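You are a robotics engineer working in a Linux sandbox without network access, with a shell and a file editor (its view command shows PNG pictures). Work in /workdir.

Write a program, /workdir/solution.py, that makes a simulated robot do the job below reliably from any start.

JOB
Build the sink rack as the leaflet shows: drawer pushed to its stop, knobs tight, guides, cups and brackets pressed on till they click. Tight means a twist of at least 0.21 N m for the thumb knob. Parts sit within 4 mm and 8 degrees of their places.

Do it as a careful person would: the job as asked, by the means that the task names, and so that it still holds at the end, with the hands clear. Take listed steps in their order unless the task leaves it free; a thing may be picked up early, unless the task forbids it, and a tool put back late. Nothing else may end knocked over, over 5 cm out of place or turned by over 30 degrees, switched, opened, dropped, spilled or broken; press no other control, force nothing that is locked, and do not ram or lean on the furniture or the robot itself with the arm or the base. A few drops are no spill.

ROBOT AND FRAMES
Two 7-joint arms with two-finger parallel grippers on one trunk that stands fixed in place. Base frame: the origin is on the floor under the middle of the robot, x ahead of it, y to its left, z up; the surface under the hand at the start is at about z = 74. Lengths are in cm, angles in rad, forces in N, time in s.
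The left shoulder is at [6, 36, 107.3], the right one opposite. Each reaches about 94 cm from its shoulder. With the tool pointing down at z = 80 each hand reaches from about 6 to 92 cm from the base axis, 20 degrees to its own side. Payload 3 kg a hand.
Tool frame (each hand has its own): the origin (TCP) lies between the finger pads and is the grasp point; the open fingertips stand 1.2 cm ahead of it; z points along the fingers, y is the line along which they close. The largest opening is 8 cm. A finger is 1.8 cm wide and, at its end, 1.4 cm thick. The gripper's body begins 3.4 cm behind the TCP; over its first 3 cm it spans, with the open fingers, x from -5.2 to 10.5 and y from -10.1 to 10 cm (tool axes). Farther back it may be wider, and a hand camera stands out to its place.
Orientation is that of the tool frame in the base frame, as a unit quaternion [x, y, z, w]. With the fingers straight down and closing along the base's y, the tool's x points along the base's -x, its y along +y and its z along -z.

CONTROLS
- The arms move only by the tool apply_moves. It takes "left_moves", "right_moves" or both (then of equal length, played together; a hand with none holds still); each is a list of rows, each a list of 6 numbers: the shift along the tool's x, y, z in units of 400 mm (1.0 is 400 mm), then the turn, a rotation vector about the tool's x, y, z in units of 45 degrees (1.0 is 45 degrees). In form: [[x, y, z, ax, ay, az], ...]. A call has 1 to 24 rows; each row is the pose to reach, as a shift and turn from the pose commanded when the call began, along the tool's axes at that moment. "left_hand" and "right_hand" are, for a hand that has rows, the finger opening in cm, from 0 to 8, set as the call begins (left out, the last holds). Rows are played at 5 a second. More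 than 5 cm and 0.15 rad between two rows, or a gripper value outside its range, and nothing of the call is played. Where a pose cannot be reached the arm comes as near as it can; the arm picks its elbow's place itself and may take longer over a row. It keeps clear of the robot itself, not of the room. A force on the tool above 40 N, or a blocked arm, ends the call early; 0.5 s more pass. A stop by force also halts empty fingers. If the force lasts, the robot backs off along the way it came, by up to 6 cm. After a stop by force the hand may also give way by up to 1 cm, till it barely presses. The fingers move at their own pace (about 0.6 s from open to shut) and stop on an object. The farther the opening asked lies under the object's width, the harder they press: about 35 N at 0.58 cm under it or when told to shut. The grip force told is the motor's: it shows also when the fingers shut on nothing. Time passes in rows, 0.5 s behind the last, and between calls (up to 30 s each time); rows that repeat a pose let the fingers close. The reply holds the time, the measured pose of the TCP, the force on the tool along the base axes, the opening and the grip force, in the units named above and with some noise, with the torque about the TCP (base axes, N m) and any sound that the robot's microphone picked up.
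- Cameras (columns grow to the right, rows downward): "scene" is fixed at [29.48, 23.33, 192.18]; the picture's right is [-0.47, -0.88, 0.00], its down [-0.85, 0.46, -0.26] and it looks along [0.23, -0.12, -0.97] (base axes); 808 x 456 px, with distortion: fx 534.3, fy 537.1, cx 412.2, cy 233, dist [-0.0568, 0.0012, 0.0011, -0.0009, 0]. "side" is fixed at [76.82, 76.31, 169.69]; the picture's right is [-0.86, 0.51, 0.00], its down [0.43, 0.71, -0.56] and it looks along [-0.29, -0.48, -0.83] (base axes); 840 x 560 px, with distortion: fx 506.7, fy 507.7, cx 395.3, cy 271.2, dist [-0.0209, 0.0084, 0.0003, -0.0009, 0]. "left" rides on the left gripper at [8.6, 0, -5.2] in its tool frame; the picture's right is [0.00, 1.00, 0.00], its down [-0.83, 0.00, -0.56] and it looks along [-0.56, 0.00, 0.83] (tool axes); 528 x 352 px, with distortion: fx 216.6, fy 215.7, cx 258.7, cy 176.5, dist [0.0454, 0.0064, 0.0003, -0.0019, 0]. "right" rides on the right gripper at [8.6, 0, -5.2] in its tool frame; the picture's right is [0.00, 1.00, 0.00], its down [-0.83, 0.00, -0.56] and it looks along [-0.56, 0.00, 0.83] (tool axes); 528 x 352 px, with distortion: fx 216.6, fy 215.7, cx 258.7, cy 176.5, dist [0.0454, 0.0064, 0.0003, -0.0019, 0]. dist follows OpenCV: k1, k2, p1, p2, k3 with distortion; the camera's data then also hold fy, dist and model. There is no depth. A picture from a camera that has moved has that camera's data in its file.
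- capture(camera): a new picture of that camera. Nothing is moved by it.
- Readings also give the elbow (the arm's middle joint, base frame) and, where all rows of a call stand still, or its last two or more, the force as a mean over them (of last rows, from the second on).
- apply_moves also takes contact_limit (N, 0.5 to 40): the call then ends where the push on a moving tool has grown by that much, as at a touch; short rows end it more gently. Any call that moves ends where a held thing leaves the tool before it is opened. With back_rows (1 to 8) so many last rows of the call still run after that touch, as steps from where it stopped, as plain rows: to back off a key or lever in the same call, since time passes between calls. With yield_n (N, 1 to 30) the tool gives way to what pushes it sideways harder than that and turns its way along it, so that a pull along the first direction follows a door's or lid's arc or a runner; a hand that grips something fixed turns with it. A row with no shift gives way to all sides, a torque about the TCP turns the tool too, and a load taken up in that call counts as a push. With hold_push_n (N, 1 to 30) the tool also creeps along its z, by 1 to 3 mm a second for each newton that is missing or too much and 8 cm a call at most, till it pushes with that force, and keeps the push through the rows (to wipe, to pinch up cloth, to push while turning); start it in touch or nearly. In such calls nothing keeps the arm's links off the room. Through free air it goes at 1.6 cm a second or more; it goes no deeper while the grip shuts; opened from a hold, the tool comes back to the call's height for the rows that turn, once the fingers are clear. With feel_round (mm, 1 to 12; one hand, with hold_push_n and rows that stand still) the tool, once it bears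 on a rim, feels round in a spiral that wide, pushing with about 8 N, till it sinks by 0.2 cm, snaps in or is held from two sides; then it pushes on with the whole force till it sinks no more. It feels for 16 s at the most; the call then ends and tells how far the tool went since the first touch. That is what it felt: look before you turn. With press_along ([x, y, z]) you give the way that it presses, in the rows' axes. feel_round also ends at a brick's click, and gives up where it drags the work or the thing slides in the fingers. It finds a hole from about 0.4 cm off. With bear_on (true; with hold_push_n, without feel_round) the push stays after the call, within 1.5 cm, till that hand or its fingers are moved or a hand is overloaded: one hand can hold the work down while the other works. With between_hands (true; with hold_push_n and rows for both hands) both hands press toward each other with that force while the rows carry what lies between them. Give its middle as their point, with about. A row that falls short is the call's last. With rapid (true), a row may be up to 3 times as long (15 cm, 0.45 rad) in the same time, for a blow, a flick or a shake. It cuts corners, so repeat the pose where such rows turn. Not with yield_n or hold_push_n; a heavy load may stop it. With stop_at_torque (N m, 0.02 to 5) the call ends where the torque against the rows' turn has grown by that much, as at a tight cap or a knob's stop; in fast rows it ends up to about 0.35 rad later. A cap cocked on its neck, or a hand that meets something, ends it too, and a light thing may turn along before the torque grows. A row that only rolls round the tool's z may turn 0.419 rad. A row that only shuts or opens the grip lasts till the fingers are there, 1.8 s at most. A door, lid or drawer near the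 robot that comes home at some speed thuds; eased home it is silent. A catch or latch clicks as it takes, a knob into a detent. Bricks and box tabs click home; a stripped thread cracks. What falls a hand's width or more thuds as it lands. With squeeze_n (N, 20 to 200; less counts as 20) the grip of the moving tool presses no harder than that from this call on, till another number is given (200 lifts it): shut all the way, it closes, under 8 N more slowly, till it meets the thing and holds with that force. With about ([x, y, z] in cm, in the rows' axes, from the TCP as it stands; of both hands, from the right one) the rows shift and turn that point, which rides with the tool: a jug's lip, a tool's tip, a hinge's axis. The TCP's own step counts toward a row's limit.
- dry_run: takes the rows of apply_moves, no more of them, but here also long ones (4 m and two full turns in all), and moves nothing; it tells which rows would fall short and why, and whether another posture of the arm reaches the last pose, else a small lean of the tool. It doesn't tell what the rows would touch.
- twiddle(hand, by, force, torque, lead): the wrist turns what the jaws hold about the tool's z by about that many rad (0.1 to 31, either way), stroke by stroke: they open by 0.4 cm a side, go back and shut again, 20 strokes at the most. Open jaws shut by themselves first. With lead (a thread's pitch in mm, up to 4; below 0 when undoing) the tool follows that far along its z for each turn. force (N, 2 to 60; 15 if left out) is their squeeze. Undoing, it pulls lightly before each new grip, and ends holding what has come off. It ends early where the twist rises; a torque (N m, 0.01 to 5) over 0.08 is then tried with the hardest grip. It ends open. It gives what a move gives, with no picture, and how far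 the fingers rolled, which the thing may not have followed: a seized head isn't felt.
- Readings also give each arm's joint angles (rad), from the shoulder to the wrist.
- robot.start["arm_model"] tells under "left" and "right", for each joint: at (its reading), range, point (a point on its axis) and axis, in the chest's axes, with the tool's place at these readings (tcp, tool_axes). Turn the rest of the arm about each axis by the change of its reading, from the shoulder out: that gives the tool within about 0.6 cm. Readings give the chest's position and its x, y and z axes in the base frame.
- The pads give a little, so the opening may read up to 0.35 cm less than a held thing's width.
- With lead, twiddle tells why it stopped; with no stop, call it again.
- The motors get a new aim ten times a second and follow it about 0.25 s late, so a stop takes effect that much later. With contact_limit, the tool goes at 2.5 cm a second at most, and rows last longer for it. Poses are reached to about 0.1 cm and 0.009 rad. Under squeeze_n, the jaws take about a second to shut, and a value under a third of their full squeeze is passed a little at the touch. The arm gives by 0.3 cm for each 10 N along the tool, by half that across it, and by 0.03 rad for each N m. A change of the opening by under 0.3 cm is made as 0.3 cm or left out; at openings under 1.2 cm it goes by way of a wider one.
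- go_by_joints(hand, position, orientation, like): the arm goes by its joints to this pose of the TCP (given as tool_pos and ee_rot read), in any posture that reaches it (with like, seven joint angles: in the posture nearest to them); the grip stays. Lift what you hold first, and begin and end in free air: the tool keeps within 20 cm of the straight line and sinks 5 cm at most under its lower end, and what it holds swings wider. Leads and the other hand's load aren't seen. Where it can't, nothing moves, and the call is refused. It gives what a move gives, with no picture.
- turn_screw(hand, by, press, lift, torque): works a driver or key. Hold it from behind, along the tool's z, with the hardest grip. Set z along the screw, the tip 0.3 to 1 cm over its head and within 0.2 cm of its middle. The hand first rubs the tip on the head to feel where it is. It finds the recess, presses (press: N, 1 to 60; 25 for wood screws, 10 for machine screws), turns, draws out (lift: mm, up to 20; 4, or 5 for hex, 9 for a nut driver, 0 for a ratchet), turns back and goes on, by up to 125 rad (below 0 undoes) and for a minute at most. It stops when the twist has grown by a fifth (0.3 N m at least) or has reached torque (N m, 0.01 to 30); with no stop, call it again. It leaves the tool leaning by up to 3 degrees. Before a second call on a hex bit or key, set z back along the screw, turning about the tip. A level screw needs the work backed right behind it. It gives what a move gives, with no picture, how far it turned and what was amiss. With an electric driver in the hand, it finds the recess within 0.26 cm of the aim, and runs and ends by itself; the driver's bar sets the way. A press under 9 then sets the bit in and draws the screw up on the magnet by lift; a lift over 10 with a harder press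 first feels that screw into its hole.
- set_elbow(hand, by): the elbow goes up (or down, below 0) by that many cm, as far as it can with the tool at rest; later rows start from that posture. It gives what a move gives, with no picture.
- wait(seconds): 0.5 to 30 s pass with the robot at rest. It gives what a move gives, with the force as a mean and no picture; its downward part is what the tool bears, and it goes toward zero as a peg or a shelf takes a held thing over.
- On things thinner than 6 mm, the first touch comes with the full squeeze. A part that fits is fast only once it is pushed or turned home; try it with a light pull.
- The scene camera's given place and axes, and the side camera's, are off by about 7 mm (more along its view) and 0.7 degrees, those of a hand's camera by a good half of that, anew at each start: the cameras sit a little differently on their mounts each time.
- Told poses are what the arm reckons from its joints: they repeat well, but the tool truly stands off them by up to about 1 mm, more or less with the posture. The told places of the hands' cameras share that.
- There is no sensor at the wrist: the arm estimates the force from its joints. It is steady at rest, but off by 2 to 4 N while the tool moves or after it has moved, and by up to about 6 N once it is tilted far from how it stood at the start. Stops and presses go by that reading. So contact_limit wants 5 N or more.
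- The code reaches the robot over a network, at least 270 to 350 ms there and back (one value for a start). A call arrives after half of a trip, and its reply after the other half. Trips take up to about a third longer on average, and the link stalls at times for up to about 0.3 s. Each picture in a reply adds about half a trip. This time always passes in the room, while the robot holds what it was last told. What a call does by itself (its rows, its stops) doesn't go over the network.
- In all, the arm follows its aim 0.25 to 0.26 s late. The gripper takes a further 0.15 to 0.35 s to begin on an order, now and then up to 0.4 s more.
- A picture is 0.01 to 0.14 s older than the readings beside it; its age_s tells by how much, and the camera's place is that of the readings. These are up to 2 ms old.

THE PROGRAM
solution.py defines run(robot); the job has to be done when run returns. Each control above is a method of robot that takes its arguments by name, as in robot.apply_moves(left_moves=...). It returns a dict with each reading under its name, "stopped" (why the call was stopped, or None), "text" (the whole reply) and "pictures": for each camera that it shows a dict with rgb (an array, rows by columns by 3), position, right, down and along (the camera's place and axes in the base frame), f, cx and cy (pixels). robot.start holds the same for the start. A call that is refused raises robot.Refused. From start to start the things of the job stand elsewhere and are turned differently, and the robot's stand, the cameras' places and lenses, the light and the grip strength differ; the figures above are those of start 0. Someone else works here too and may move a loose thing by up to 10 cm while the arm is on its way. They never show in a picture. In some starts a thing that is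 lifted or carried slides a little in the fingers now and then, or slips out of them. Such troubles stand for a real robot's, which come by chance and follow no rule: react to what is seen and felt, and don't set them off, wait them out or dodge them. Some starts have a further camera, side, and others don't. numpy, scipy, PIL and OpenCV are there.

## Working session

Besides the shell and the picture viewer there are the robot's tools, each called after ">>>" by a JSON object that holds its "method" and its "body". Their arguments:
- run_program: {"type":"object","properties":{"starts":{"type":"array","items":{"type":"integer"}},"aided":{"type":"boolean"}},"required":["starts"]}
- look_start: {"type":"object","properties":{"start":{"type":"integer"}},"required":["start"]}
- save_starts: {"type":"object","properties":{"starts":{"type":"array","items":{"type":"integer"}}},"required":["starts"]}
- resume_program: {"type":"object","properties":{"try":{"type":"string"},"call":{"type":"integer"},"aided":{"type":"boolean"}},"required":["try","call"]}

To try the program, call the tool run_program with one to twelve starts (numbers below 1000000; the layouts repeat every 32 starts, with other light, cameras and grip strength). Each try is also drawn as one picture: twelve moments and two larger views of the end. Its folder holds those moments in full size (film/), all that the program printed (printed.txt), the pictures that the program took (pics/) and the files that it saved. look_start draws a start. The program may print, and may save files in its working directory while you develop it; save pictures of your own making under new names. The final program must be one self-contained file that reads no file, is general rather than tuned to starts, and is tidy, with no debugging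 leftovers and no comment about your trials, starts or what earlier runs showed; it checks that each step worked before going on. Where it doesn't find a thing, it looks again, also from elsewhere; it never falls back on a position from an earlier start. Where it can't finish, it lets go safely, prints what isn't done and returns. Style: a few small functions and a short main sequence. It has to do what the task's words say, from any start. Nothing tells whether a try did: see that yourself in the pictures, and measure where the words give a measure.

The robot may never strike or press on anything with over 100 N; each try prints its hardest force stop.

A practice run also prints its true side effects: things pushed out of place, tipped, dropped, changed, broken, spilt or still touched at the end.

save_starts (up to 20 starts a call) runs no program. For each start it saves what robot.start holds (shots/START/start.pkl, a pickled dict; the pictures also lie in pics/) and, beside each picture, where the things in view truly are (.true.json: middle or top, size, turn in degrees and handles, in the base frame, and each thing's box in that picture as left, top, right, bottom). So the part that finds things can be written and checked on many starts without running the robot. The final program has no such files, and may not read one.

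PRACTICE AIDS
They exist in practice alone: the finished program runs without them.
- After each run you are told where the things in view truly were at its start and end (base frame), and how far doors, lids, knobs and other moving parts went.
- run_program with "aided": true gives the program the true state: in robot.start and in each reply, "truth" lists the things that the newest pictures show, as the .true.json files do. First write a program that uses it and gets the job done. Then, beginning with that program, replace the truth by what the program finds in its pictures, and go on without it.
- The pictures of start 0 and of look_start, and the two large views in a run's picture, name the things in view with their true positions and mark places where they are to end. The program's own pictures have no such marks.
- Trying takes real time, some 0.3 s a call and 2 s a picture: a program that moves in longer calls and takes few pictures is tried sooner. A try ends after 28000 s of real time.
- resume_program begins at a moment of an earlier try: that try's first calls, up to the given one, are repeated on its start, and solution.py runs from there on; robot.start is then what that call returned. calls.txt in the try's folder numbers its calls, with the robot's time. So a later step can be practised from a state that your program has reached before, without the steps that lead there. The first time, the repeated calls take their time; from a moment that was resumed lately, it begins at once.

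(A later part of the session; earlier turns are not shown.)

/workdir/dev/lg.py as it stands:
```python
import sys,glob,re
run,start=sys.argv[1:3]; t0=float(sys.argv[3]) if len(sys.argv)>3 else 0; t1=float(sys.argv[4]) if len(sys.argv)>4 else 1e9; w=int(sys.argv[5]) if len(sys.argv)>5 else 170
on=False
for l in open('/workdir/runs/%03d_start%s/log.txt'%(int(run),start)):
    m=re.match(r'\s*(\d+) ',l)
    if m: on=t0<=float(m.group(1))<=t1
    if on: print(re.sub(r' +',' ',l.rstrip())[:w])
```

View /workdir/v/a.png

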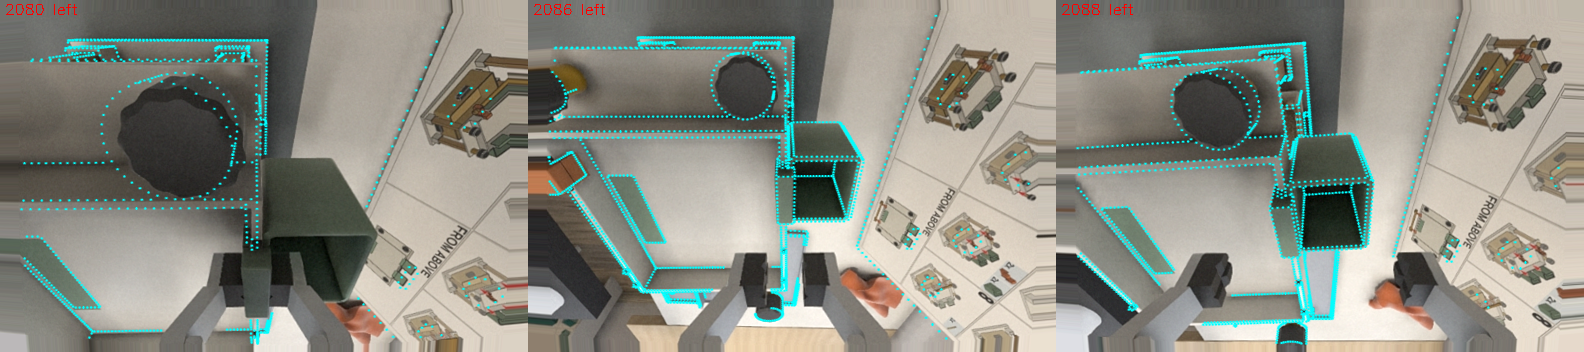

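>>> {"method": "run_program", "body": {"starts": [4,6,7,9,12,14,15,18,19,20,22,23]}}

```text
start 4: the program ran to its end; ended at 265 s after 99 calls; force stops 0; side effects: none; picture: runs/017_start4/film.png
truly, at the start (base frame, cm): rack base middle [60.9, 12.5, 75.9], turned -97.0 degrees; rack drawer middle [62.7, -14.0, 77.4], turned -90.0 degrees; rack post middle [50.3, 52.6, 81.4], turned -90.0 degrees; rack post middle [50.3, 46.2, 81.4], turned -90.0 degrees; rack post middle [50.3, 39.8, 81.4], turned -90.0 degrees; rack post middle [50.3, 33.4, 81.4], turned -90.0 degrees; rack shelf middle [62.3, 43.0, 76.0], turned -90.0 degrees; rag rod middle [40.6, -23.3, 75.1], turned 91.0 degrees; drawer guide middle [75.7, -29.4, 74.5], turned -8.0 degrees; drawer guide middle [53.5, -36.9, 74.5], turned -113.0 degrees; thumb knob middle [50.3, 65.7, 75.4], turned 138.0 degrees; thumb knob middle [44.2, 44.3, 75.8], turned -144.0 degrees; thumb knob middle [36.2, 47.2, 75.4], turned -170.0 degrees; thumb knob middle [44.9, 16.4, 75.4], turned 162.0 degrees; brush cup middle [70.3, -41.2, 76.4], turned -145.0 degrees; rail bracket middle [74.5, -13.3, 74.8], turned 84.0 degrees
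truly, at the end (base frame, cm): rack base middle [60.9, 12.5, 75.9], turned -97.0 degrees; rack drawer middle [62.7, -14.0, 77.4], turned -90.0 degrees; rack post middle [50.3, 52.6, 81.4], turned -90.0 degrees; rack post middle [50.3, 46.2, 81.4], turned -90.0 degrees; rack post middle [50.3, 39.8, 81.4], turned -90.0 degrees; rack post middle [50.3, 33.4, 81.4], turned -90.0 degrees; rack shelf middle [62.3, 43.0, 76.0], turned -90.0 degrees; rag rod middle [40.6, -23.3, 75.1], turned 91.0 degrees; drawer guide middle [75.7, -29.4, 74.5], turned -8.0 degrees; drawer guide middle [53.5, -36.9, 74.5], turned -113.0 degrees; thumb knob middle [50.3, 65.7, 75.4], turned 138.0 degrees; thumb knob middle [44.2, 44.3, 75.8], turned -144.0 degrees; thumb knob middle [36.2, 47.2, 75.4], turned -170.0 degrees; thumb knob middle [44.9, 16.4, 75.4], turned 162.0 degrees; brush cup middle [70.3, -41.2, 76.4], turned -145.0 degrees; rail bracket middle [74.5, -13.3, 74.8], turned 84.0 degrees
cpu 69

start 6: the program ran to its end; ended at 309 s after 116 calls; force stops 0; side effects: none; picture: runs/017_start6/film.png
truly, at the start (base frame, cm): rack base middle [56.2, 7.7, 75.9], turned -78.0 degrees; rack drawer middle [57.7, -19.0, 77.4], turned -90.0 degrees; rack post middle [45.3, 47.6, 81.4], turned -90.0 degrees; rack post middle [45.3, 41.2, 81.4], turned -90.0 degrees; rack post middle [45.3, 34.8, 81.4], turned -90.0 degrees; rack post middle [45.3, 28.4, 81.4], turned -90.0 degrees; rack shelf middle [57.3, 38.0, 76.0], turned -90.0 degrees; rag rod middle [37.2, -23.0, 75.7], turned -90.0 degrees; drawer guide middle [63.2, -44.3, 74.5], turned 29.0 degrees; drawer guide middle [46.8, -44.9, 74.5], turned -100.0 degrees; thumb knob middle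 [32.1, 47.6, 75.4], turned 87.0 degrees; thumb knob middle [39.1, 56.1, 75.4], turned 126.0 degrees; thumb knob middle [32.1, 39.1, 75.4], turned -172.0 degrees; thumb knob middle [33.5, 0.4, 75.4], turned -128.0 degrees; brush cup middle [43.9, -13.6, 76.8], turned -5.0 degrees; rail bracket middle [48.3, -33.7, 75.2], turned 108.0 degrees
truly, at the end (base frame, cm): rack base middle [56.2, 7.7, 75.9], turned -78.0 degrees; rack drawer middle [57.7, -19.0, 77.4], turned -90.0 degrees; rack post middle [45.3, 47.6, 81.4], turned -90.0 degrees; rack post middle [45.3, 41.2, 81.4], turned -90.0 degrees; rack post middle [45.3, 34.8, 81.4], turned -90.0 degrees; rack post middle [45.3, 28.4, 81.4], turned -90.0 degrees; rack shelf middle [57.3, 38.0, 76.0], turned -90.0 degrees; rag rod middle [37.2, -23.0, 75.7], turned -90.0 degrees; drawer guide middle [63.2, -44.3, 74.5], turned 29.0 degrees; drawer guide middle [46.8, -44.9, 74.5], turned -100.0 degrees; thumb knob middle [32.1, 47.6, 75.4], turned 87.0 degrees; thumb knob middle [39.1, 56.1, 75.4], turned 126.0 degrees; thumb knob middle [32.1, 39.1, 75.4], turned -172.0 degrees; thumb knob middle [33.5, 0.4, 75.4], turned -128.0 degrees; brush cup middle [43.9, -13.6, 76.8], turned -5.0 degrees; rail bracket middle [48.3, -33.7, 75.2], turned 108.0 degrees
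cpu 61

start 7: the program ran to its end; ended at 356 s after 128 calls; force stops 0; side effects: none; picture: runs/017_start7/film.png
truly, at the start (base frame, cm): rack base middle [63.7, 8.6, 75.9], turned -88.0 degrees; rack drawer middle [67.7, -19.0, 77.4], turned -90.0 degrees; rack post middle [56.7, 47.7, 81.4], turned -87.0 degrees; rack post middle [57.1, 41.3, 81.4], turned -87.0 degrees; rack post middle [57.4, 34.9, 81.4], turned -87.0 degrees; rack post middle [57.7, 28.5, 81.4], turned -87.0 degrees; rack shelf middle [69.2, 38.7, 76.0], turned -87.0 degrees; rag rod middle [66.7, -40.5, 74.7], turned 156.0 degrees; drawer guide middle [48.4, -44.4, 74.5], turned -61.0 degrees; drawer guide middle [56.2, -42.1, 74.5], turned 10.0 degrees; thumb knob middle [41.3, 42.2, 75.4], turned 179.0 degrees; thumb knob middle [50.9, 39.1, 75.8], turned 71.0 degrees; thumb knob middle [44.6, 50.0, 75.7], turned 141.0 degrees; thumb knob middle [47.9, 3.9, 75.4], turned -157.0 degrees; brush cup middle [53.4, -13.6, 77.9], turned -90.0 degrees; rail bracket middle [79.7, -14.0, 74.8], turned -83.0 degrees
truly, at the end (base frame, cm): rack base middle [63.7, 8.6, 75.9], turned -88.0 degrees; rack drawer middle [67.7, -19.0, 77.4], turned -90.0 degrees; rack post middle [56.7, 47.7, 81.4], turned -87.0 degrees; rack post middle [57.1, 41.3, 81.4], turned -87.0 degrees; rack post middle [57.4, 34.9, 81.4], turned -87.0 degrees; rack post middle [57.7, 28.5, 81.4], turned -87.0 degrees; rack shelf middle [69.2, 38.7, 76.0], turned -87.0 degrees; rag rod middle [66.7, -40.5, 74.7], turned 156.0 degrees; drawer guide middle [48.4, -44.4, 74.5], turned -61.0 degrees; drawer guide middle [56.2, -42.1, 74.5], turned 10.0 degrees; thumb knob middle [41.3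, 42.2, 75.4], turned 179.0 degrees; thumb knob middle [50.9, 39.1, 75.8], turned 71.0 degrees; thumb knob middle [44.6, 50.0, 75.7], turned 141.0 degrees; thumb knob middle [47.9, 3.9, 75.4], turned -157.0 degrees; brush cup middle [53.4, -13.6, 77.9], turned -90.0 degrees; rail bracket middle [79.7, -14.0, 74.8], turned -83.0 degrees
cpu 96

start 9: the program ran to its end; ended at 275 s after 101 calls; force stops 0; side effects: none; picture: runs/017_start9/film.png
truly, at the start (base frame, cm): rack base middle [68.8, 7.5, 75.9], turned -90.0 degrees; rack drawer middle [72.7, -19.0, 77.4], turned -90.0 degrees; rack post middle [60.3, 47.6, 81.4], turned -90.0 degrees; rack post middle [60.3, 41.2, 81.4], turned -90.0 degrees; rack post middle [60.3, 34.8, 81.4], turned -90.0 degrees; rack post middle [60.3, 28.4, 81.4], turned -90.0 degrees; rack shelf middle [72.3, 38.0, 76.0], turned -90.0 degrees; rag rod middle [76.1, -42.2, 74.7], turned 143.0 degrees; drawer guide middle [58.7, -18.9, 74.9], turned 69.0 degrees; drawer guide middle [57.7, -43.2, 74.5], turned -27.0 degrees; thumb knob middle [51.1, 59.8, 75.4], turned -150.0 degrees; thumb knob middle [52.4, 46.0, 75.9], turned -97.0 degrees; thumb knob middle [46.6, 28.8, 75.4], turned -55.0 degrees; thumb knob middle [80.5, 21.8, 75.4], turned 176.0 degrees; brush cup middle [56.6, -4.6, 76.4], turned -84.0 degrees; rail bracket middle [45.1, -34.2, 74.8], turned -122.0 degrees
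truly, at the end (base frame, cm): rack base middle [68.8, 7.5, 75.9], turned -90.0 degrees; rack drawer middle [72.7, -19.0, 77.4], turned -90.0 degrees; rack post middle [60.3, 47.6, 81.4], turned -90.0 degrees; rack post middle [60.3, 41.2, 81.4], turned -90.0 degrees; rack post middle [60.3, 34.8, 81.4], turned -90.0 degrees; rack post middle [60.3, 28.4, 81.4], turned -90.0 degrees; rack shelf middle [72.3, 38.0, 76.0], turned -90.0 degrees; rag rod middle [76.1, -42.2, 74.7], turned 143.0 degrees; drawer guide middle [58.7, -18.9, 74.9], turned 69.0 degrees; drawer guide middle [57.7, -43.2, 74.5], turned -27.0 degrees; thumb knob middle [51.1, 59.8, 75.4], turned -150.0 degrees; thumb knob middle [52.4, 46.0, 75.9], turned -97.0 degrees; thumb knob middle [46.6, 28.8, 75.4], turned -55.0 degrees; thumb knob middle [80.5, 21.8, 75.4], turned 176.0 degrees; brush cup middle [56.6, -4.6, 76.4], turned -84.0 degrees; rail bracket middle [45.1, -34.2, 74.8], turned -122.0 degrees
cpu 85

start 12: the program ran to its end; ended at 463 s after 162 calls; force stops 0; side effects: none; picture: runs/017_start12/film.png
truly, at the start (base frame, cm): rack base middle [55.4, -3.3, 75.9], turned -93.0 degrees; rack drawer middle [57.7, -29.0, 77.4], turned -90.0 degrees; rack post middle [45.3, 37.6, 81.4], turned -90.0 degrees; rack post middle [45.3, 31.2, 81.4], turned -90.0 degrees; rack post middle [45.3, 24.8, 81.4], turned -90.0 degrees; rack post middle [45.3, 18.4, 81.4], turned -90.0 degrees; rack shelf middle [57.3, 28.0, 76.0], turned -90.0 degrees; rag rod middle [63.5, -51.8, 74.7], turned 152.0 degrees; drawer guide middle [44.7, -54.2, 74.5], turned 112.0 degrees; drawer guide middle [45.8, -42.0, 74.9], turned 8.0 degrees; thumb knob middle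 [36.6, 21.8, 75.8], turned -29.0 degrees; thumb knob middle [31.8, 28.7, 75.4], turned -94.0 degrees; thumb knob middle [40.9, 30.6, 75.8], turned 172.0 degrees; thumb knob middle [36.6, 0.9, 75.4], turned 86.0 degrees; brush cup middle [43.4, -23.6, 77.9], turned -90.0 degrees; rail bracket middle [68.6, -6.8, 74.8], turned -102.0 degrees
truly, at the end (base frame, cm): rack base middle [58.0, -4.8, 75.9], turned -92.0 degrees; rack drawer middle [57.7, -29.0, 77.4], turned -90.0 degrees; rack post middle [45.3, 37.6, 81.4], turned -90.0 degrees; rack post middle [45.3, 31.2, 81.4], turned -90.0 degrees; rack post middle [45.3, 24.8, 81.4], turned -90.0 degrees; rack post middle [45.3, 18.4, 81.4], turned -90.0 degrees; rack shelf middle [57.3, 28.0, 76.0], turned -90.0 degrees; rag rod middle [63.5, -51.8, 74.7], turned 152.0 degrees; drawer guide middle [44.7, -54.2, 74.5], turned 112.0 degrees; drawer guide middle [45.8, -42.0, 74.9], turned 8.0 degrees; thumb knob middle [36.6, 21.8, 75.8], turned -29.0 degrees; thumb knob middle [31.8, 28.7, 75.4], turned -94.0 degrees; thumb knob middle [40.9, 30.6, 75.8], turned 172.0 degrees; thumb knob middle [36.6, 0.9, 75.4], turned 86.0 degrees; brush cup middle [43.4, -23.6, 77.9], turned -90.0 degrees; rail bracket middle [68.6, -6.8, 74.8], turned -102.0 degrees
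cpu 98

start 14: the program ran to its end; ended at 321 s after 126 calls; force stops 0; side effects: none; picture: runs/017_start14/film.png
truly, at the start (base frame, cm): rack base middle [61.0, 11.6, 75.9], turned -81.0 degrees; rack drawer middle [62.7, -14.0, 77.4], turned -90.0 degrees; rack post middle [50.3, 52.6, 81.4], turned -90.0 degrees; rack post middle [50.3, 46.2, 81.4], turned -90.0 degrees; rack post middle [50.3, 39.8, 81.4], turned -90.0 degrees; rack post middle [50.3, 33.4, 81.4], turned -90.0 degrees; rack shelf middle [62.3, 43.0, 76.0], turned -90.0 degrees; rag rod middle [74.2, -13.2, 74.7], turned -101.0 degrees; drawer guide middle [41.5, -36.2, 74.5], turned 84.0 degrees; drawer guide middle [75.4, -28.0, 74.5], turned -7.0 degrees; thumb knob middle [37.0, 47.7, 75.4], turned -93.0 degrees; thumb knob middle [72.5, 41.0, 75.7], turned 7.0 degrees; thumb knob middle [45.3, 62.5, 75.4], turned 161.0 degrees; thumb knob middle [44.3, 22.8, 75.4], turned 45.0 degrees; brush cup middle [42.9, -0.5, 76.4], turned 74.0 degrees; rail bracket middle [68.7, -36.8, 74.8], turned -169.0 degrees
truly, at the end (base frame, cm): rack base middle [61.0, 11.6, 75.9], turned -81.0 degrees; rack drawer middle [62.7, -14.0, 77.4], turned -90.0 degrees; rack post middle [50.3, 52.6, 81.4], turned -90.0 degrees; rack post middle [50.3, 46.2, 81.4], turned -90.0 degrees; rack post middle [50.3, 39.8, 81.4], turned -90.0 degrees; rack post middle [50.3, 33.4, 81.4], turned -90.0 degrees; rack shelf middle [62.3, 43.0, 76.0], turned -90.0 degrees; rag rod middle [74.2, -13.2, 74.7], turned -101.0 degrees; drawer guide middle [41.5, -36.2, 74.5], turned 84.0 degrees; drawer guide middle [75.4, -28.0, 74.5], turned -7.0 degrees; thumb knob middle [37.0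, 47.7, 75.4], turned -93.0 degrees; thumb knob middle [72.5, 41.0, 75.7], turned 7.0 degrees; thumb knob middle [45.3, 62.5, 75.4], turned 161.0 degrees; thumb knob middle [44.3, 22.8, 75.4], turned 45.0 degrees; brush cup middle [42.9, -0.5, 76.4], turned 74.0 degrees; rail bracket middle [68.7, -36.8, 74.8], turned -169.0 degrees
cpu 82

start 15: the program ran to its end; ended at 266 s after 100 calls; force stops 0; side effects: none; picture: runs/017_start15/film.png
truly, at the start (base frame, cm): rack base middle [65.0, 10.2, 75.9], turned -85.0 degrees; rack drawer middle [67.7, -19.0, 77.4], turned -90.0 degrees; rack post middle [54.6, 48.5, 81.4], turned -90.0 degrees; rack post middle [54.5, 42.1, 81.4], turned -90.0 degrees; rack post middle [54.5, 35.7, 81.4], turned -90.0 degrees; rack post middle [54.5, 29.3, 81.4], turned -90.0 degrees; rack shelf middle [66.5, 38.9, 76.0], turned -90.0 degrees; rag rod middle [40.9, -19.2, 74.7], turned 97.0 degrees; drawer guide middle [67.2, -41.2, 74.5], turned -83.0 degrees; drawer guide middle [50.8, -42.9, 74.5], turned -69.0 degrees; thumb knob middle [52.7, 62.1, 75.4], turned 173.0 degrees; thumb knob middle [42.6, 32.8, 75.7], turned 169.0 degrees; thumb knob middle [42.4, 15.1, 75.4], turned -88.0 degrees; thumb knob middle [48.4, 19.4, 75.4], turned -112.0 degrees; brush cup middle [53.4, -13.6, 77.9], turned -90.0 degrees; rail bracket middle [56.9, -33.5, 75.2], turned 85.0 degrees
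truly, at the end (base frame, cm): rack base middle [65.0, 10.2, 75.9], turned -85.0 degrees; rack drawer middle [67.7, -19.0, 77.4], turned -90.0 degrees; rack post middle [54.6, 48.5, 81.4], turned -90.0 degrees; rack post middle [54.5, 42.1, 81.4], turned -90.0 degrees; rack post middle [54.5, 35.7, 81.4], turned -90.0 degrees; rack post middle [54.5, 29.3, 81.4], turned -90.0 degrees; rack shelf middle [66.5, 38.9, 76.0], turned -90.0 degrees; rag rod middle [40.9, -19.2, 74.7], turned 97.0 degrees; drawer guide middle [67.2, -41.2, 74.5], turned -83.0 degrees; drawer guide middle [50.8, -42.9, 74.5], turned -69.0 degrees; thumb knob middle [52.7, 62.1, 75.4], turned 173.0 degrees; thumb knob middle [42.6, 32.8, 75.7], turned 169.0 degrees; thumb knob middle [42.4, 15.1, 75.4], turned -88.0 degrees; thumb knob middle [48.4, 19.4, 75.4], turned -112.0 degrees; brush cup middle [53.4, -13.6, 77.9], turned -90.0 degrees; rail bracket middle [56.9, -33.5, 75.2], turned 85.0 degrees
cpu 65

start 18: the program ran to its end; ended at 639 s after 236 calls; force stops 0; side effects: none; picture: runs/017_start18/film.png
truly, at the start (base frame, cm): rack base middle [54.2, 1.3, 75.9], turned -88.0 degrees; rack drawer middle [57.7, -24.0, 77.4], turned -90.0 degrees; rack post middle [45.3, 42.6, 81.4], turned -90.0 degrees; rack post middle [45.3, 36.2, 81.4], turned -90.0 degrees; rack post middle [45.3, 29.8, 81.4], turned -90.0 degrees; rack post middle [45.3, 23.4, 81.4], turned -90.0 degrees; rack shelf middle [57.3, 33.0, 76.0], turned -90.0 degrees; rag rod middle [32.0, -30.3, 74.7], turned 90.0 degrees; drawer guide middle [68.8, -36.9, 74.5], turned 41.0 degrees; drawer guide middle [69.3, -6.9, 74.5], turned -116.0 degrees; thumb knob middle [36.6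, 32.1, 75.8], turned 13.0 degrees; thumb knob middle [30.9, 32.2, 75.4], turned -173.0 degrees; thumb knob middle [36.7, 49.4, 75.4], turned 157.0 degrees; thumb knob middle [40.8, 13.8, 75.4], turned 119.0 degrees; brush cup middle [40.5, -8.8, 76.4], turned 23.0 degrees; rail bracket middle [46.0, -25.8, 75.2], turned -41.0 degrees
truly, at the end (base frame, cm): rack base middle [54.2, 1.3, 75.9], turned -88.0 degrees; rack drawer middle [57.7, -24.0, 77.4], turned -90.0 degrees; rack post middle [45.3, 42.6, 81.4], turned -90.0 degrees; rack post middle [45.3, 36.2, 81.4], turned -90.0 degrees; rack post middle [45.3, 29.8, 81.4], turned -90.0 degrees; rack post middle [45.3, 23.4, 81.4], turned -90.0 degrees; rack shelf middle [57.3, 33.0, 76.0], turned -90.0 degrees; rag rod middle [32.0, -30.3, 74.7], turned 90.0 degrees; drawer guide middle [68.8, -36.9, 74.5], turned 41.0 degrees; drawer guide middle [69.3, -6.9, 74.5], turned -116.0 degrees; thumb knob middle [36.6, 32.1, 75.8], turned 13.0 degrees; thumb knob middle [30.9, 32.2, 75.4], turned -173.0 degrees; thumb knob middle [36.7, 49.4, 75.4], turned 157.0 degrees; thumb knob middle [40.8, 13.8, 75.4], turned 119.0 degrees; brush cup middle [41.3, -6.1, 76.4], turned 15.0 degrees; rail bracket middle [46.0, -25.8, 75.2], turned -41.0 degrees
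cpu 122

start 19: the program ran to its end; ended at 282 s after 106 calls; force stops 0; side effects: none; picture: runs/017_start19/film.png
truly, at the start (base frame, cm): rack base middle [68.5, 11.5, 75.9], turned -90.0 degrees; rack drawer middle [72.7, -14.0, 77.4], turned -90.0 degrees; rack post middle [59.6, 50.6, 81.4], turned -89.0 degrees; rack post middle [59.8, 44.2, 81.4], turned -89.0 degrees; rack post middle [59.9, 37.8, 81.4], turned -89.0 degrees; rack post middle [60.0, 31.4, 81.4], turned -89.0 degrees; rack shelf middle [71.8, 41.2, 76.0], turned -89.0 degrees; rag rod middle [56.2, -16.9, 75.5], turned -168.0 degrees; drawer guide middle [66.9, -38.5, 74.5], turned 83.0 degrees; drawer guide middle [62.7, -26.4, 74.9], turned 162.0 degrees; thumb knob middle [46.1, 60.8, 75.4], turned -129.0 degrees; thumb knob middle [59.0, 58.6, 75.4], turned 104.0 degrees; thumb knob middle [52.4, 46.0, 75.8], turned -113.0 degrees; thumb knob middle [56.3, 29.4, 75.8], turned 60.0 degrees; brush cup middle [53.2, 0.6, 76.4], turned -100.0 degrees; rail bracket middle [59.8, -11.9, 75.2], turned 12.0 degrees
truly, at the end (base frame, cm): rack base middle [68.5, 11.5, 75.9], turned -90.0 degrees; rack drawer middle [72.7, -14.0, 77.4], turned -90.0 degrees; rack post middle [59.6, 50.6, 81.4], turned -89.0 degrees; rack post middle [59.8, 44.2, 81.4], turned -89.0 degrees; rack post middle [59.9, 37.8, 81.4], turned -89.0 degrees; rack post middle [60.0, 31.4, 81.4], turned -89.0 degrees; rack shelf middle [71.8, 41.2, 76.0], turned -89.0 degrees; rag rod middle [56.2, -16.9, 75.5], turned -168.0 degrees; drawer guide middle [66.9, -38.5, 74.5], turned 83.0 degrees; drawer guide middle [62.7, -26.4, 74.9], turned 162.0 degrees; thumb knob middle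 [46.1, 60.8, 75.4], turned -129.0 degrees; thumb knob middle [59.0, 58.6, 75.4], turned 104.0 degrees; thumb knob middle [52.4, 46.0, 75.8], turned -113.0 degrees; thumb knob middle [56.3, 29.4, 75.8], turned 60.0 degrees; brush cup middle [53.2, 0.6, 76.4], turned -100.0 degrees; rail bracket middle [59.8, -11.9, 75.2], turned 12.0 degrees
cpu 73

start 20: the program ran to its end; ended at 334 s after 124 calls; force stops 0; side effects: none; picture: runs/017_start20/film.png
truly, at the start (base frame, cm): rack base middle [69.6, 12.5, 75.9], turned -89.0 degrees; rack drawer middle [72.7, -14.0, 77.4], turned -90.0 degrees; rack post middle [60.3, 52.6, 81.4], turned -90.0 degrees; rack post middle [60.3, 46.2, 81.4], turned -90.0 degrees; rack post middle [60.3, 39.8, 81.4], turned -90.0 degrees; rack post middle [60.3, 33.4, 81.4], turned -90.0 degrees; rack shelf middle [72.3, 43.0, 76.0], turned -90.0 degrees; rag rod middle [48.4, -18.7, 75.3], turned 80.0 degrees; drawer guide middle [82.5, -34.3, 74.5], turned -16.0 degrees; drawer guide middle [59.2, -11.1, 74.9], turned 16.0 degrees; thumb knob middle [56.0, 37.9, 75.8], turned 7.0 degrees; thumb knob middle [51.3, 54.2, 75.8], turned -132.0 degrees; thumb knob middle [67.5, 61.1, 75.4], turned 112.0 degrees; thumb knob middle [49.3, 12.8, 75.4], turned 148.0 degrees; brush cup middle [47.9, -0.2, 76.4], turned -180.0 degrees; rail bracket middle [54.3, 0.7, 74.8], turned 107.0 degrees
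truly, at the end (base frame, cm): rack base middle [69.6, 12.5, 75.9], turned -89.0 degrees; rack drawer middle [72.7, -14.0, 77.4], turned -90.0 degrees; rack post middle [60.3, 52.6, 81.4], turned -90.0 degrees; rack post middle [60.3, 46.2, 81.4], turned -90.0 degrees; rack post middle [60.3, 39.8, 81.4], turned -90.0 degrees; rack post middle [60.3, 33.4, 81.4], turned -90.0 degrees; rack shelf middle [72.3, 43.0, 76.0], turned -90.0 degrees; rag rod middle [48.4, -18.7, 75.3], turned 80.0 degrees; drawer guide middle [82.5, -34.3, 74.5], turned -16.0 degrees; drawer guide middle [59.2, -11.1, 74.9], turned 16.0 degrees; thumb knob middle [56.0, 37.9, 75.8], turned 7.0 degrees; thumb knob middle [51.3, 54.2, 75.8], turned -132.0 degrees; thumb knob middle [67.5, 61.1, 75.4], turned 112.0 degrees; thumb knob middle [49.3, 12.8, 75.4], turned 148.0 degrees; brush cup middle [47.9, -0.2, 76.4], turned -180.0 degrees; rail bracket middle [54.3, 0.7, 74.8], turned 107.0 degrees
cpu 76

start 22: the program ran to its end; ended at 325 s after 119 calls; force stops 0; side effects: none; picture: runs/017_start22/film.png
truly, at the start (base frame, cm): rack base middle [63.3, 13.6, 75.9], turned -99.0 degrees; rack drawer middle [67.7, -14.0, 77.4], turned -90.0 degrees; rack post middle [55.3, 52.6, 81.4], turned -90.0 degrees; rack post middle [55.3, 46.2, 81.4], turned -90.0 degrees; rack post middle [55.3, 39.8, 81.4], turned -90.0 degrees; rack post middle [55.3, 33.4, 81.4], turned -90.0 degrees; rack shelf middle [67.3, 43.0, 76.0], turned -90.0 degrees; rag rod middle [42.7, -5.0, 74.7], turned 79.0 degrees; drawer guide middle [61.5, -37.2, 74.5], turned -57.0 degrees; drawer guide middle [76.5, 4.6, 74.5], turned 4.0 degrees; thumb knob middle [56.1, 64.7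, 75.4], turned 123.0 degrees; thumb knob middle [59.1, 59.2, 75.4], turned 76.0 degrees; thumb knob middle [41.1, 50.4, 75.4], turned -127.0 degrees; thumb knob middle [43.4, 12.9, 75.4], turned -172.0 degrees; brush cup middle [52.3, -8.4, 77.1], turned -82.0 degrees; rail bracket middle [57.2, -28.7, 75.2], turned 166.0 degrees
truly, at the end (base frame, cm): rack base middle [63.3, 13.6, 75.9], turned -99.0 degrees; rack drawer middle [67.7, -14.0, 77.4], turned -90.0 degrees; rack post middle [55.3, 52.6, 81.4], turned -90.0 degrees; rack post middle [55.3, 46.2, 81.4], turned -90.0 degrees; rack post middle [55.3, 39.8, 81.4], turned -90.0 degrees; rack post middle [55.3, 33.4, 81.4], turned -90.0 degrees; rack shelf middle [67.3, 43.0, 76.0], turned -90.0 degrees; rag rod middle [42.7, -5.0, 74.7], turned 79.0 degrees; drawer guide middle [61.5, -37.2, 74.5], turned -57.0 degrees; drawer guide middle [76.5, 4.6, 74.5], turned 4.0 degrees; thumb knob middle [56.1, 64.7, 75.4], turned 123.0 degrees; thumb knob middle [59.1, 59.2, 75.4], turned 76.0 degrees; thumb knob middle [41.1, 50.4, 75.4], turned -127.0 degrees; thumb knob middle [43.4, 12.9, 75.4], turned -172.0 degrees; brush cup middle [52.3, -8.4, 77.1], turned -82.0 degrees; rail bracket middle [57.2, -28.7, 75.2], turned 166.0 degrees
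cpu 78

start 23: the program ran to its end; ended at 271 s after 99 calls; force stops 0; side effects: none; picture: runs/017_start23/film.png
truly, at the start (base frame, cm): rack base middle [67.8, 1.2, 75.9], turned -94.0 degrees; rack drawer middle [72.7, -24.0, 77.4], turned -90.0 degrees; rack post middle [60.3, 42.6, 81.4], turned -90.0 degrees; rack post middle [60.3, 36.2, 81.4], turned -90.0 degrees; rack post middle [60.3, 29.8, 81.4], turned -90.0 degrees; rack post middle [60.3, 23.4, 81.4], turned -90.0 degrees; rack shelf middle [72.3, 33.0, 76.0], turned -90.0 degrees; rag rod middle [74.3, -47.3, 75.2], turned -76.0 degrees; drawer guide middle [83.0, -40.2, 74.5], turned 32.0 degrees; drawer guide middle [55.2, -48.0, 74.5], turned -51.0 degrees; thumb knob middle [48.0, 3.6, 75.4], turned 150.0 degrees; thumb knob middle [47.9, 50.3, 75.4], turned 144.0 degrees; thumb knob middle [46.5, 36.0, 75.4], turned 139.0 degrees; thumb knob middle [60.7, 16.6, 75.4], turned -51.0 degrees; brush cup middle [58.2, -19.4, 76.8], turned 42.0 degrees; rail bracket middle [46.6, -4.9, 74.8], turned 18.0 degrees
truly, at the end (base frame, cm): rack base middle [67.8, 1.2, 75.9], turned -94.0 degrees; rack drawer middle [72.7, -24.0, 77.4], turned -90.0 degrees; rack post middle [60.3, 42.6, 81.4], turned -90.0 degrees; rack post middle [60.3, 36.2, 81.4], turned -90.0 degrees; rack post middle [60.3, 29.8, 81.4], turned -90.0 degrees; rack post middle [60.3, 23.4, 81.4], turned -90.0 degrees; rack shelf middle [72.3, 33.0, 76.0], turned -90.0 degrees; rag rod middle [74.3, -47.3, 75.2], turned -76.0 degrees; drawer guide middle [83.0, -40.2, 74.5], turned 32.0 degrees; drawer guide middle [55.2, -48.0, 74.5], turned -51.0 degrees; thumb knob middle [48.0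, 3.6, 75.4], turned 150.0 degrees; thumb knob middle [47.9, 50.3, 75.4], turned 144.0 degrees; thumb knob middle [46.5, 36.0, 75.4], turned 139.0 degrees; thumb knob middle [60.7, 16.6, 75.4], turned -51.0 degrees; brush cup middle [58.2, -19.4, 76.8], turned 42.0 degrees; rail bracket middle [46.6, -4.9, 74.8], turned 18.0 degrees
cpu 72
```

```bash
cd /workdir; for s in 12 18; do echo "== $s"; python dev/lg.py 17 $s 0 9999 120; done; for s in 4 6 7 9 14 15 19 20 22 23; do echo "== $s: $(python dev/lg.py 17 $s | awk '/inspect/{printf "%s %s; ", $3, $(NF-2)} /left|right/{printf "<%s> ",$0}' | cut -c1-420)"; done
```

```text
== 12
 48 gather base 0.86 [55.4 -3.4 75.8]
 48 gather drawer 0.92 [ 59.3 -29. 77.1]
 48 gather post 0.67 [45.9 18.4 81. ]
 48 gather post 0.73 [45.9 37.7 81.8]
 48 gather post 0.67 [45.8 31.2 81.1]
 48 gather post 0.71 [45.6 25.2 81. ]
 48 gather shelf 1.14 [58. 27.9 76.2]
 48 gather cup 0.85 [ 41. -14.5 76.4]
 48 gather cup 0.9 [ 43.5 -23.5 77.9]
 98 right 5 0.52 [ 0.23 0.03 -0.07 0.09 -0.32 -0.17] [55.45 -3.33 75.9 ]
 132 left 5 0.46 [-0.15 -0.5 0.06 0.36 0.22 0.06] [55.43 -3.37 75.89]
 132 gather cup 0.98 [ 43.5 -23.6 77.9]
 132 gather cup 1.03 [ 41. -14.6 76.4]
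 132 gather rod 0.65 [ 63.7 -51.3 74.7]
 132 gather bracket 1.25 [68.7 -6.9 74.8]
 132 gather bracket 0.99 [ 31.8 -42.1 74.8]
 132 gather knob 0.89 [31.9 28.7 75.4]
 132 gather knob 0.92 [36.6 21.8 75.8]
 132 gather knob 0.98 [40.9 30.6 75.8]
 132 gather knob 0.98 [36.6 0.9 75.3]
 132 gather guide 1.08 [ 44.8 -54.1 74.6]
 132 gather guide 0.47 [ 43.2 -11.4 74.8]
 178 inspect drawer [ 59.3 -29. 77.3] 2 0.8 [1.000e-01 1.799e+02]
 186 inspect cup [ 43.5 -23.6 77.9] 2 0.99 [0.1 0.3]
 194 inspect cup [ 41. -14.6 76.4] 2 0.89 [0.1 0.1]
 215 inspect rod [ 63.7 -51.3 74.7] 2 0.88 [0.5 0.2]
 223 inspect bracket [68.7 -6.9 74.8] 2 1.19 [0. 0.4]
 233 inspect bracket [ 31.8 -42.1 74.8] 2 1.13 [0.1 0. ]
 250 the left arm falls short
 256 inspect knob [31.9 28.7 75.4] 2 1.05 [0. 0.5]
 270 inspect knob [36.6 21.8 75.8] 2 0.91 [0. 0.2]
 276 inspect knob [40.9 30.6 75.8] 1 0.95 [0. 0.8]
 284 inspect knob [36.6 0.9 75.3] 2 0.74 [0.1 0.9]
 293 inspect guide [ 44.8 -54.1 74.6] 2 1.12 [0.2 8.6]
 311 inspect guide [ 43.2 -11.4 74.8] 2 0.35 [ 6.9 174.4]
 330 inspect guide [ 43.2 -11.4 74.8] 2 0.37 [0.7 7.9]
 330 gather guide 0.46 [29.3 10.8 74.6]
 350 inspect guide [29.3 10.8 74.6] 2 0.23 [ 7.1 179.8]
 372 inspect guide [29.3 10.8 74.6] 2 0.34 [ 3.8 176.6]
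 372 gather guide 0.47 [ 43.1 -11.4 74.8]
 400 inspect guide [ 43.1 -11.4 74.8] 2 0.34 [ 7.3 82.8]
 419 inspect guide [ 43.1 -11.4 74.8] 2 0.38 [ 7.9 38.2]
 419 gather guide 0.5 [65.4 32. 75.5]
 433 inspect guide [65.4 32. 75.5] 2 0.34 [ 1.9 99.6]
 441 inspect guide [65.4 32. 75.5] 2 0.45 [ 2.3 176.8]
 459 inspect guide [65.2 34.1 75. ] 3 0.39 [ 1.4 178.8]
 463 CHECKPOINT 0 162
 463 cpu 98
== 18
 50 gather base 0.86 [54.7 1.1 76. ]
 50 gather drawer 0.66 [ 59.9 -24.8 77. ]
 50 gather post 0.66 [45.5 23.2 81.9]
 50 gather post 0.66 [45.5 42.4 81.4]
 50 gather post 0.56 [120.7 -12.3 76.6]
 50 gather post 0.58 [45.4 30.1 81.8]
 50 gather shelf 0.76 [57.6 32.9 75.7]
 50 gather cup 0.87 [ 55.9 -48.3 77.1]
 50 gather cup 0.74 [40.6 -8.9 76.5]
 105 right 5 0.13 [-0.24 -0.03 -0.21 -0.05 -0.13 0.25] [54.17 1.1 75.89]
 140 left 5 0.52 [ 0.19 -0.29 0.44 0.04 0.28 0.12] [54.18 1.3 75.88]
 140 gather cup 0.83 [40.5 -8.8 76.4]
 140 gather cup 0.86 [ 55.9 -48. 77.1]
 140 gather rod 0.88 [ 31.4 -30.3 74.7]
 140 gather bracket 0.85 [ 46.3 -25.3 75.2]
 140 gather bracket 0.81 [ 33. -10. 75.]
 140 gather knob 1.09 [30.8 32.3 75.4]
 140 gather knob 1.14 [36.7 49.4 75.4]
 140 gather knob 0.84 [36.6 32.1 75.8]
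 140 gather knob 0.54 [40.8 13.9 75.4]
 140 gather guide 0.72 [69.6 -6.9 74.2]
 140 gather guide 0.55 [ 69.6 -37.4 74.5]
 187 inspect drawer [ 58.8 -24.5 77.4] 2 0.7 [ 0.3 180. ]
 195 inspect cup [40.5 -8.8 76.4] 2 0.58 [0.4 3.4]
 202 inspect cup [40.8 -9. 76.5] 2 0.74 [0.2 3.8]
 218 inspect cup [40.7 -9. 76.4] 3 0.59 [0.1 3.7]
 230 inspect cup [ 55.9 -48. 77.1] 2 0.48 [1. 1.1]
 238 inspect cup [ 55.2 -47.7 76.5] 2 0.81 [0.5 1.4]
 249 inspect cup [ 55.4 -48.2 76.4] 3 0.58 [0.3 5. ]
 249 gather cup 0.82 [40.5 -8.8 76.4]
 266 inspect cup [40.5 -8.8 76.4] 2 0.56 [0.6 0.5]
 274 inspect cup [40.4 -8.2 76.4] 2 0.73 [0.7 2.6]
 291 inspect cup [40.7 -8.9 76.2] 3 0.43 [0.5 2.7]
 291 gather cup 0.86 [ 55.9 -48. 77.2]
 303 inspect cup [ 55.9 -48. 77.2] 2 0.6 [1.2 0.7]
 311 inspect cup [ 55.1 -47.5 76.5] 2 0.84 [0.6 0.7]
 323 inspect cup [ 55.1 -48.1 76.4] 3 0.54 [0.3 0.2]
 323 gather cup 0 True
 338 inspect rod [ 31.4 -30.3 74.7] 2 0.88 [ 1.4 179.2]
 346 inspect bracket [ 46.3 -25.3 75.2] 2 0.65 [0.7 0. ]
 354 inspect bracket [ 33. -10. 75.] 2 0.55 [0.4 4.9]
 362 inspect bracket [ 33. -10.2 74.5] 2 0.86 [0.1 1. ]
 380 inspect bracket [ 33. -10.1 74.4] 3 0.56 [0.3 5.1]
 380 gather bracket 0.36 [ 32.7 -10.4 75.9]
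 397 the left arm falls short
 397 inspect knob [30.8 32.3 75.4] 0 0 True
 412 inspect knob [30.8 32.3 75.4] 2 1.11 [0.1 1.2]
 423 the left arm falls short
 423 inspect knob [30.9 32.3 75.4] 0 0 True
 437 inspect knob [36.7 49.4 75.4] 2 0.88 [0. 0.2]
 455 the left arm falls short
 456 inspect knob [36.6 32.1 75.8] 2 1.05 [0.1 1.4]
 474 inspect knob [40.8 13.9 75.4] 2 0.67 [0.1 1.1]
 474 gather knob 1.09 [30.8 32.3 75.4]
 485 the left arm falls short
 485 inspect knob [30.8 32.3 75.4] 0 0 True
 500 inspect knob [30.8 32.3 75.4] 2 1.13 [0.1 1.1]
 511 the left arm falls short
 511 inspect knob [30.9 32.3 75.4] 0 0 True
 511 gather knob 0.28 [ 55.6 -16.1 75.9]
 525 inspect guide [69.6 -6.9 74.2] 2 0.58 [ 1. 11.1]
 533 inspect guide [68.6 -6.9 74.4] 2 0.81 [1. 8.5]
 550 inspect guide [69.5 -7.2 74.1] 3 0.74 [0.7 2.3]
 564 inspect guide [ 69.6 -37.4 74.5] 2 0.48 [ 2.3 179.9]
 573 inspect guide [ 68.6 -37.2 74.2] 2 1.09 [ 0.4 10.8]
 589 inspect guide [ 68.9 -37.1 74.1] 3 0.59 [ 0.3 10.2]
 589 gather guide 0.51 [ 68.9 -36.7 74.5]
 607 inspect guide [ 68.9 -36.7 74.5] 2 0.56 [0.2 0.3]
 614 inspect guide [ 68.7 -36.7 74.5] 2 0.82 [0.6 2.1]
 630 inspect guide [ 68.9 -37.1 74.1] 3 0.57 [0.3 2.5]
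 630 gather guide 0.36 [44.6 31.4 75.8]
 638 CHECKPOINT 0 236
 638 cpu 122
== 4: < 102 right 5 0.46 [-0.18 0.26 0.26 0.25 -0.02 0.01] [60.87 12.5 75.9 ]> < 133 left 5 0.45 [ 0.27 -0.23 -0.88 -0.13 -0.08 0.22] [60.92 12.47 75.9 ]> drawer 0.98; cup [0.1; cup 0.79; rod 0.82; bracket 1.24; bracket [0.1; knob 1.04; knob 1.08; knob 0.8; knob 1.09; guide 0.93; 
== 6: < 102 right 5 0.45 [-0.07 -0.32 0.22 0.4 0.34 0.04] [56.2 7.75 75.9 ]> < 135 left 5 0.47 [ 0.55 0.05 -0.42 -0.28 -0.1 0.12] [56.22 7.67 75.89]> drawer [; cup 0.81; cup 0.92; rod [; bracket 1.13; bracket 1.09; < 236 the left arm falls short> < 241 the left arm falls short> knob 1.15; knob [0.1; knob 1.14; knob 0.84; guide 1.06; guide 0.82; 
== 7: < 98 right 5 0.5 [-0.08 -0.12 -0.12 0.33 0.51 0.06] [63.71 8.55 75.89]> < 128 left 5 0.49 [-0.21 -0.16 -0.01 -0.09 0.34 -0.29] [63.73 8.56 75.85]> drawer [; cup 1.09; cup 0.97; rod 0.92; bracket 1.3; bracket [; knob 1.0; knob 0.88; knob 1.05; knob 1.0; guide 0; guide 0; guide [; guide [; guide [; guide 0; guide 0; guide [2.4; guide [; guide [; 
== 9: < 100 right 5 0.48 [ 0.49 0.27 -0.62 -0.11 0.14 -0.14] [68.87 7.5 75.87]> < 132 left 5 0.45 [-0.3 0.05 0.04 0.21 -0.18 0.16] [68.86 7.61 75.87]> drawer 0.88; cup 0.84; cup [; bracket [0.2; bracket 1.14; knob 0.93; knob 0.91; knob 0.91; knob 0.8; guide [; guide [; guide [; 
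== 14: < 92 right 5 0.5 [ 0.07 -0.25 0.38 -0.07 0.35 0.24] [60.97 11.64 75.91]> < 122 left 5 0.49 [ 0.23 -0.13 0.28 -0.17 0.12 0.15] [60.96 11.59 75.89]> drawer 0.96; cup 0.89; cup [; rod [0.2; bracket 1.18; bracket 1.24; knob [0.1; knob 1.0; knob 0.74; knob 0.76; guide [0.1; guide [; guide 1.3; guide [; guide [; guide 1.12; guide 0.99; 
== 15: < 92 right 5 0.51 [-0.03 0.04 -0.42 -0.19 0.04 -0.32] [65.02 10.25 75.88]> < 123 left 5 0.52 [-0.47 -0.26 -0.29 0.31 -0.09 -0.15] [65.01 10.23 75.88]> drawer 1.06; cup 1.07; cup 1.07; rod 1.02; bracket 1.28; bracket [; knob 1.05; knob 1.14; knob 1.04; knob 0.76; guide 1.13; 
== 19: < 92 right 5 0.46 [-0.25 -0.36 1.03 -0.07 -0.37 -0.27] [68.48 11.49 75.9 ]> < 123 left 5 0.53 [-0.1 0.34 -0.24 -0.55 0.1 -0.01] [68.47 11.44 75.88]> drawer [0.1; cup [0.2; cup 0.91; rod 0.86; bracket 1.18; bracket 1.3; knob 0.82; knob 1.09; knob [0.2; knob 1.04; guide 0; guide 0; guide [; guide [; guide 0; guide 0; 
== 20: < 105 right 5 0.46 [-0.09 0.22 -0.29 0.11 0.17 0.12] [69.58 12.5 75.87]> < 138 left 5 0.4 [ 0.14 -0.09 0.35 0.16 0.48 -0.39] [69.58 12.56 75.86]> drawer 1.0; cup 0.58; cup 0.9; cup 0.76; cup 0.88; rod 0.88; bracket 1.24; bracket 1.06; knob 1.01; knob 0.87; knob 1.06; knob 0.96; guide 0; guide 0; guide [; guide 1.17; guide 1.02; guide 0; guide 0; 
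== 22: < 98 right 5 0.52 [ 0.33 0.03 -0.53 0.19 -0. 0.16] [63.25 13.58 75.89]> < 130 left 5 0.51 [ 0.38 0.5 -0.25 0.28 -0.05 0.07] [63.24 13.53 75.87]> drawer 1.03; cup 0.95; cup 0.91; rod 0.91; bracket 1.3; bracket 1.25; knob 0.99; knob 0.97; knob 1.08; knob [0.1; guide 0; guide 0; guide [; guide 1.9; guide [; guide 0.52; guide [; 
== 23: < 98 right 5 0.49 [ 0.12 -0.09 0.84 -0.18 0.08 -0.04] [67.76 1.16 75.9 ]> < 130 left 5 0.42 [-0.2 0.33 0.01 -0.19 -0.2 -0.01] [67.69 1.13 75.92]> drawer 0.95; cup 0.9; cup [; rod 0.81; bracket 1.17; bracket 1.16; knob 0.86; knob 0.75; knob 0.88; knob 0.63; guide 1.04; guide 0.97; 
```

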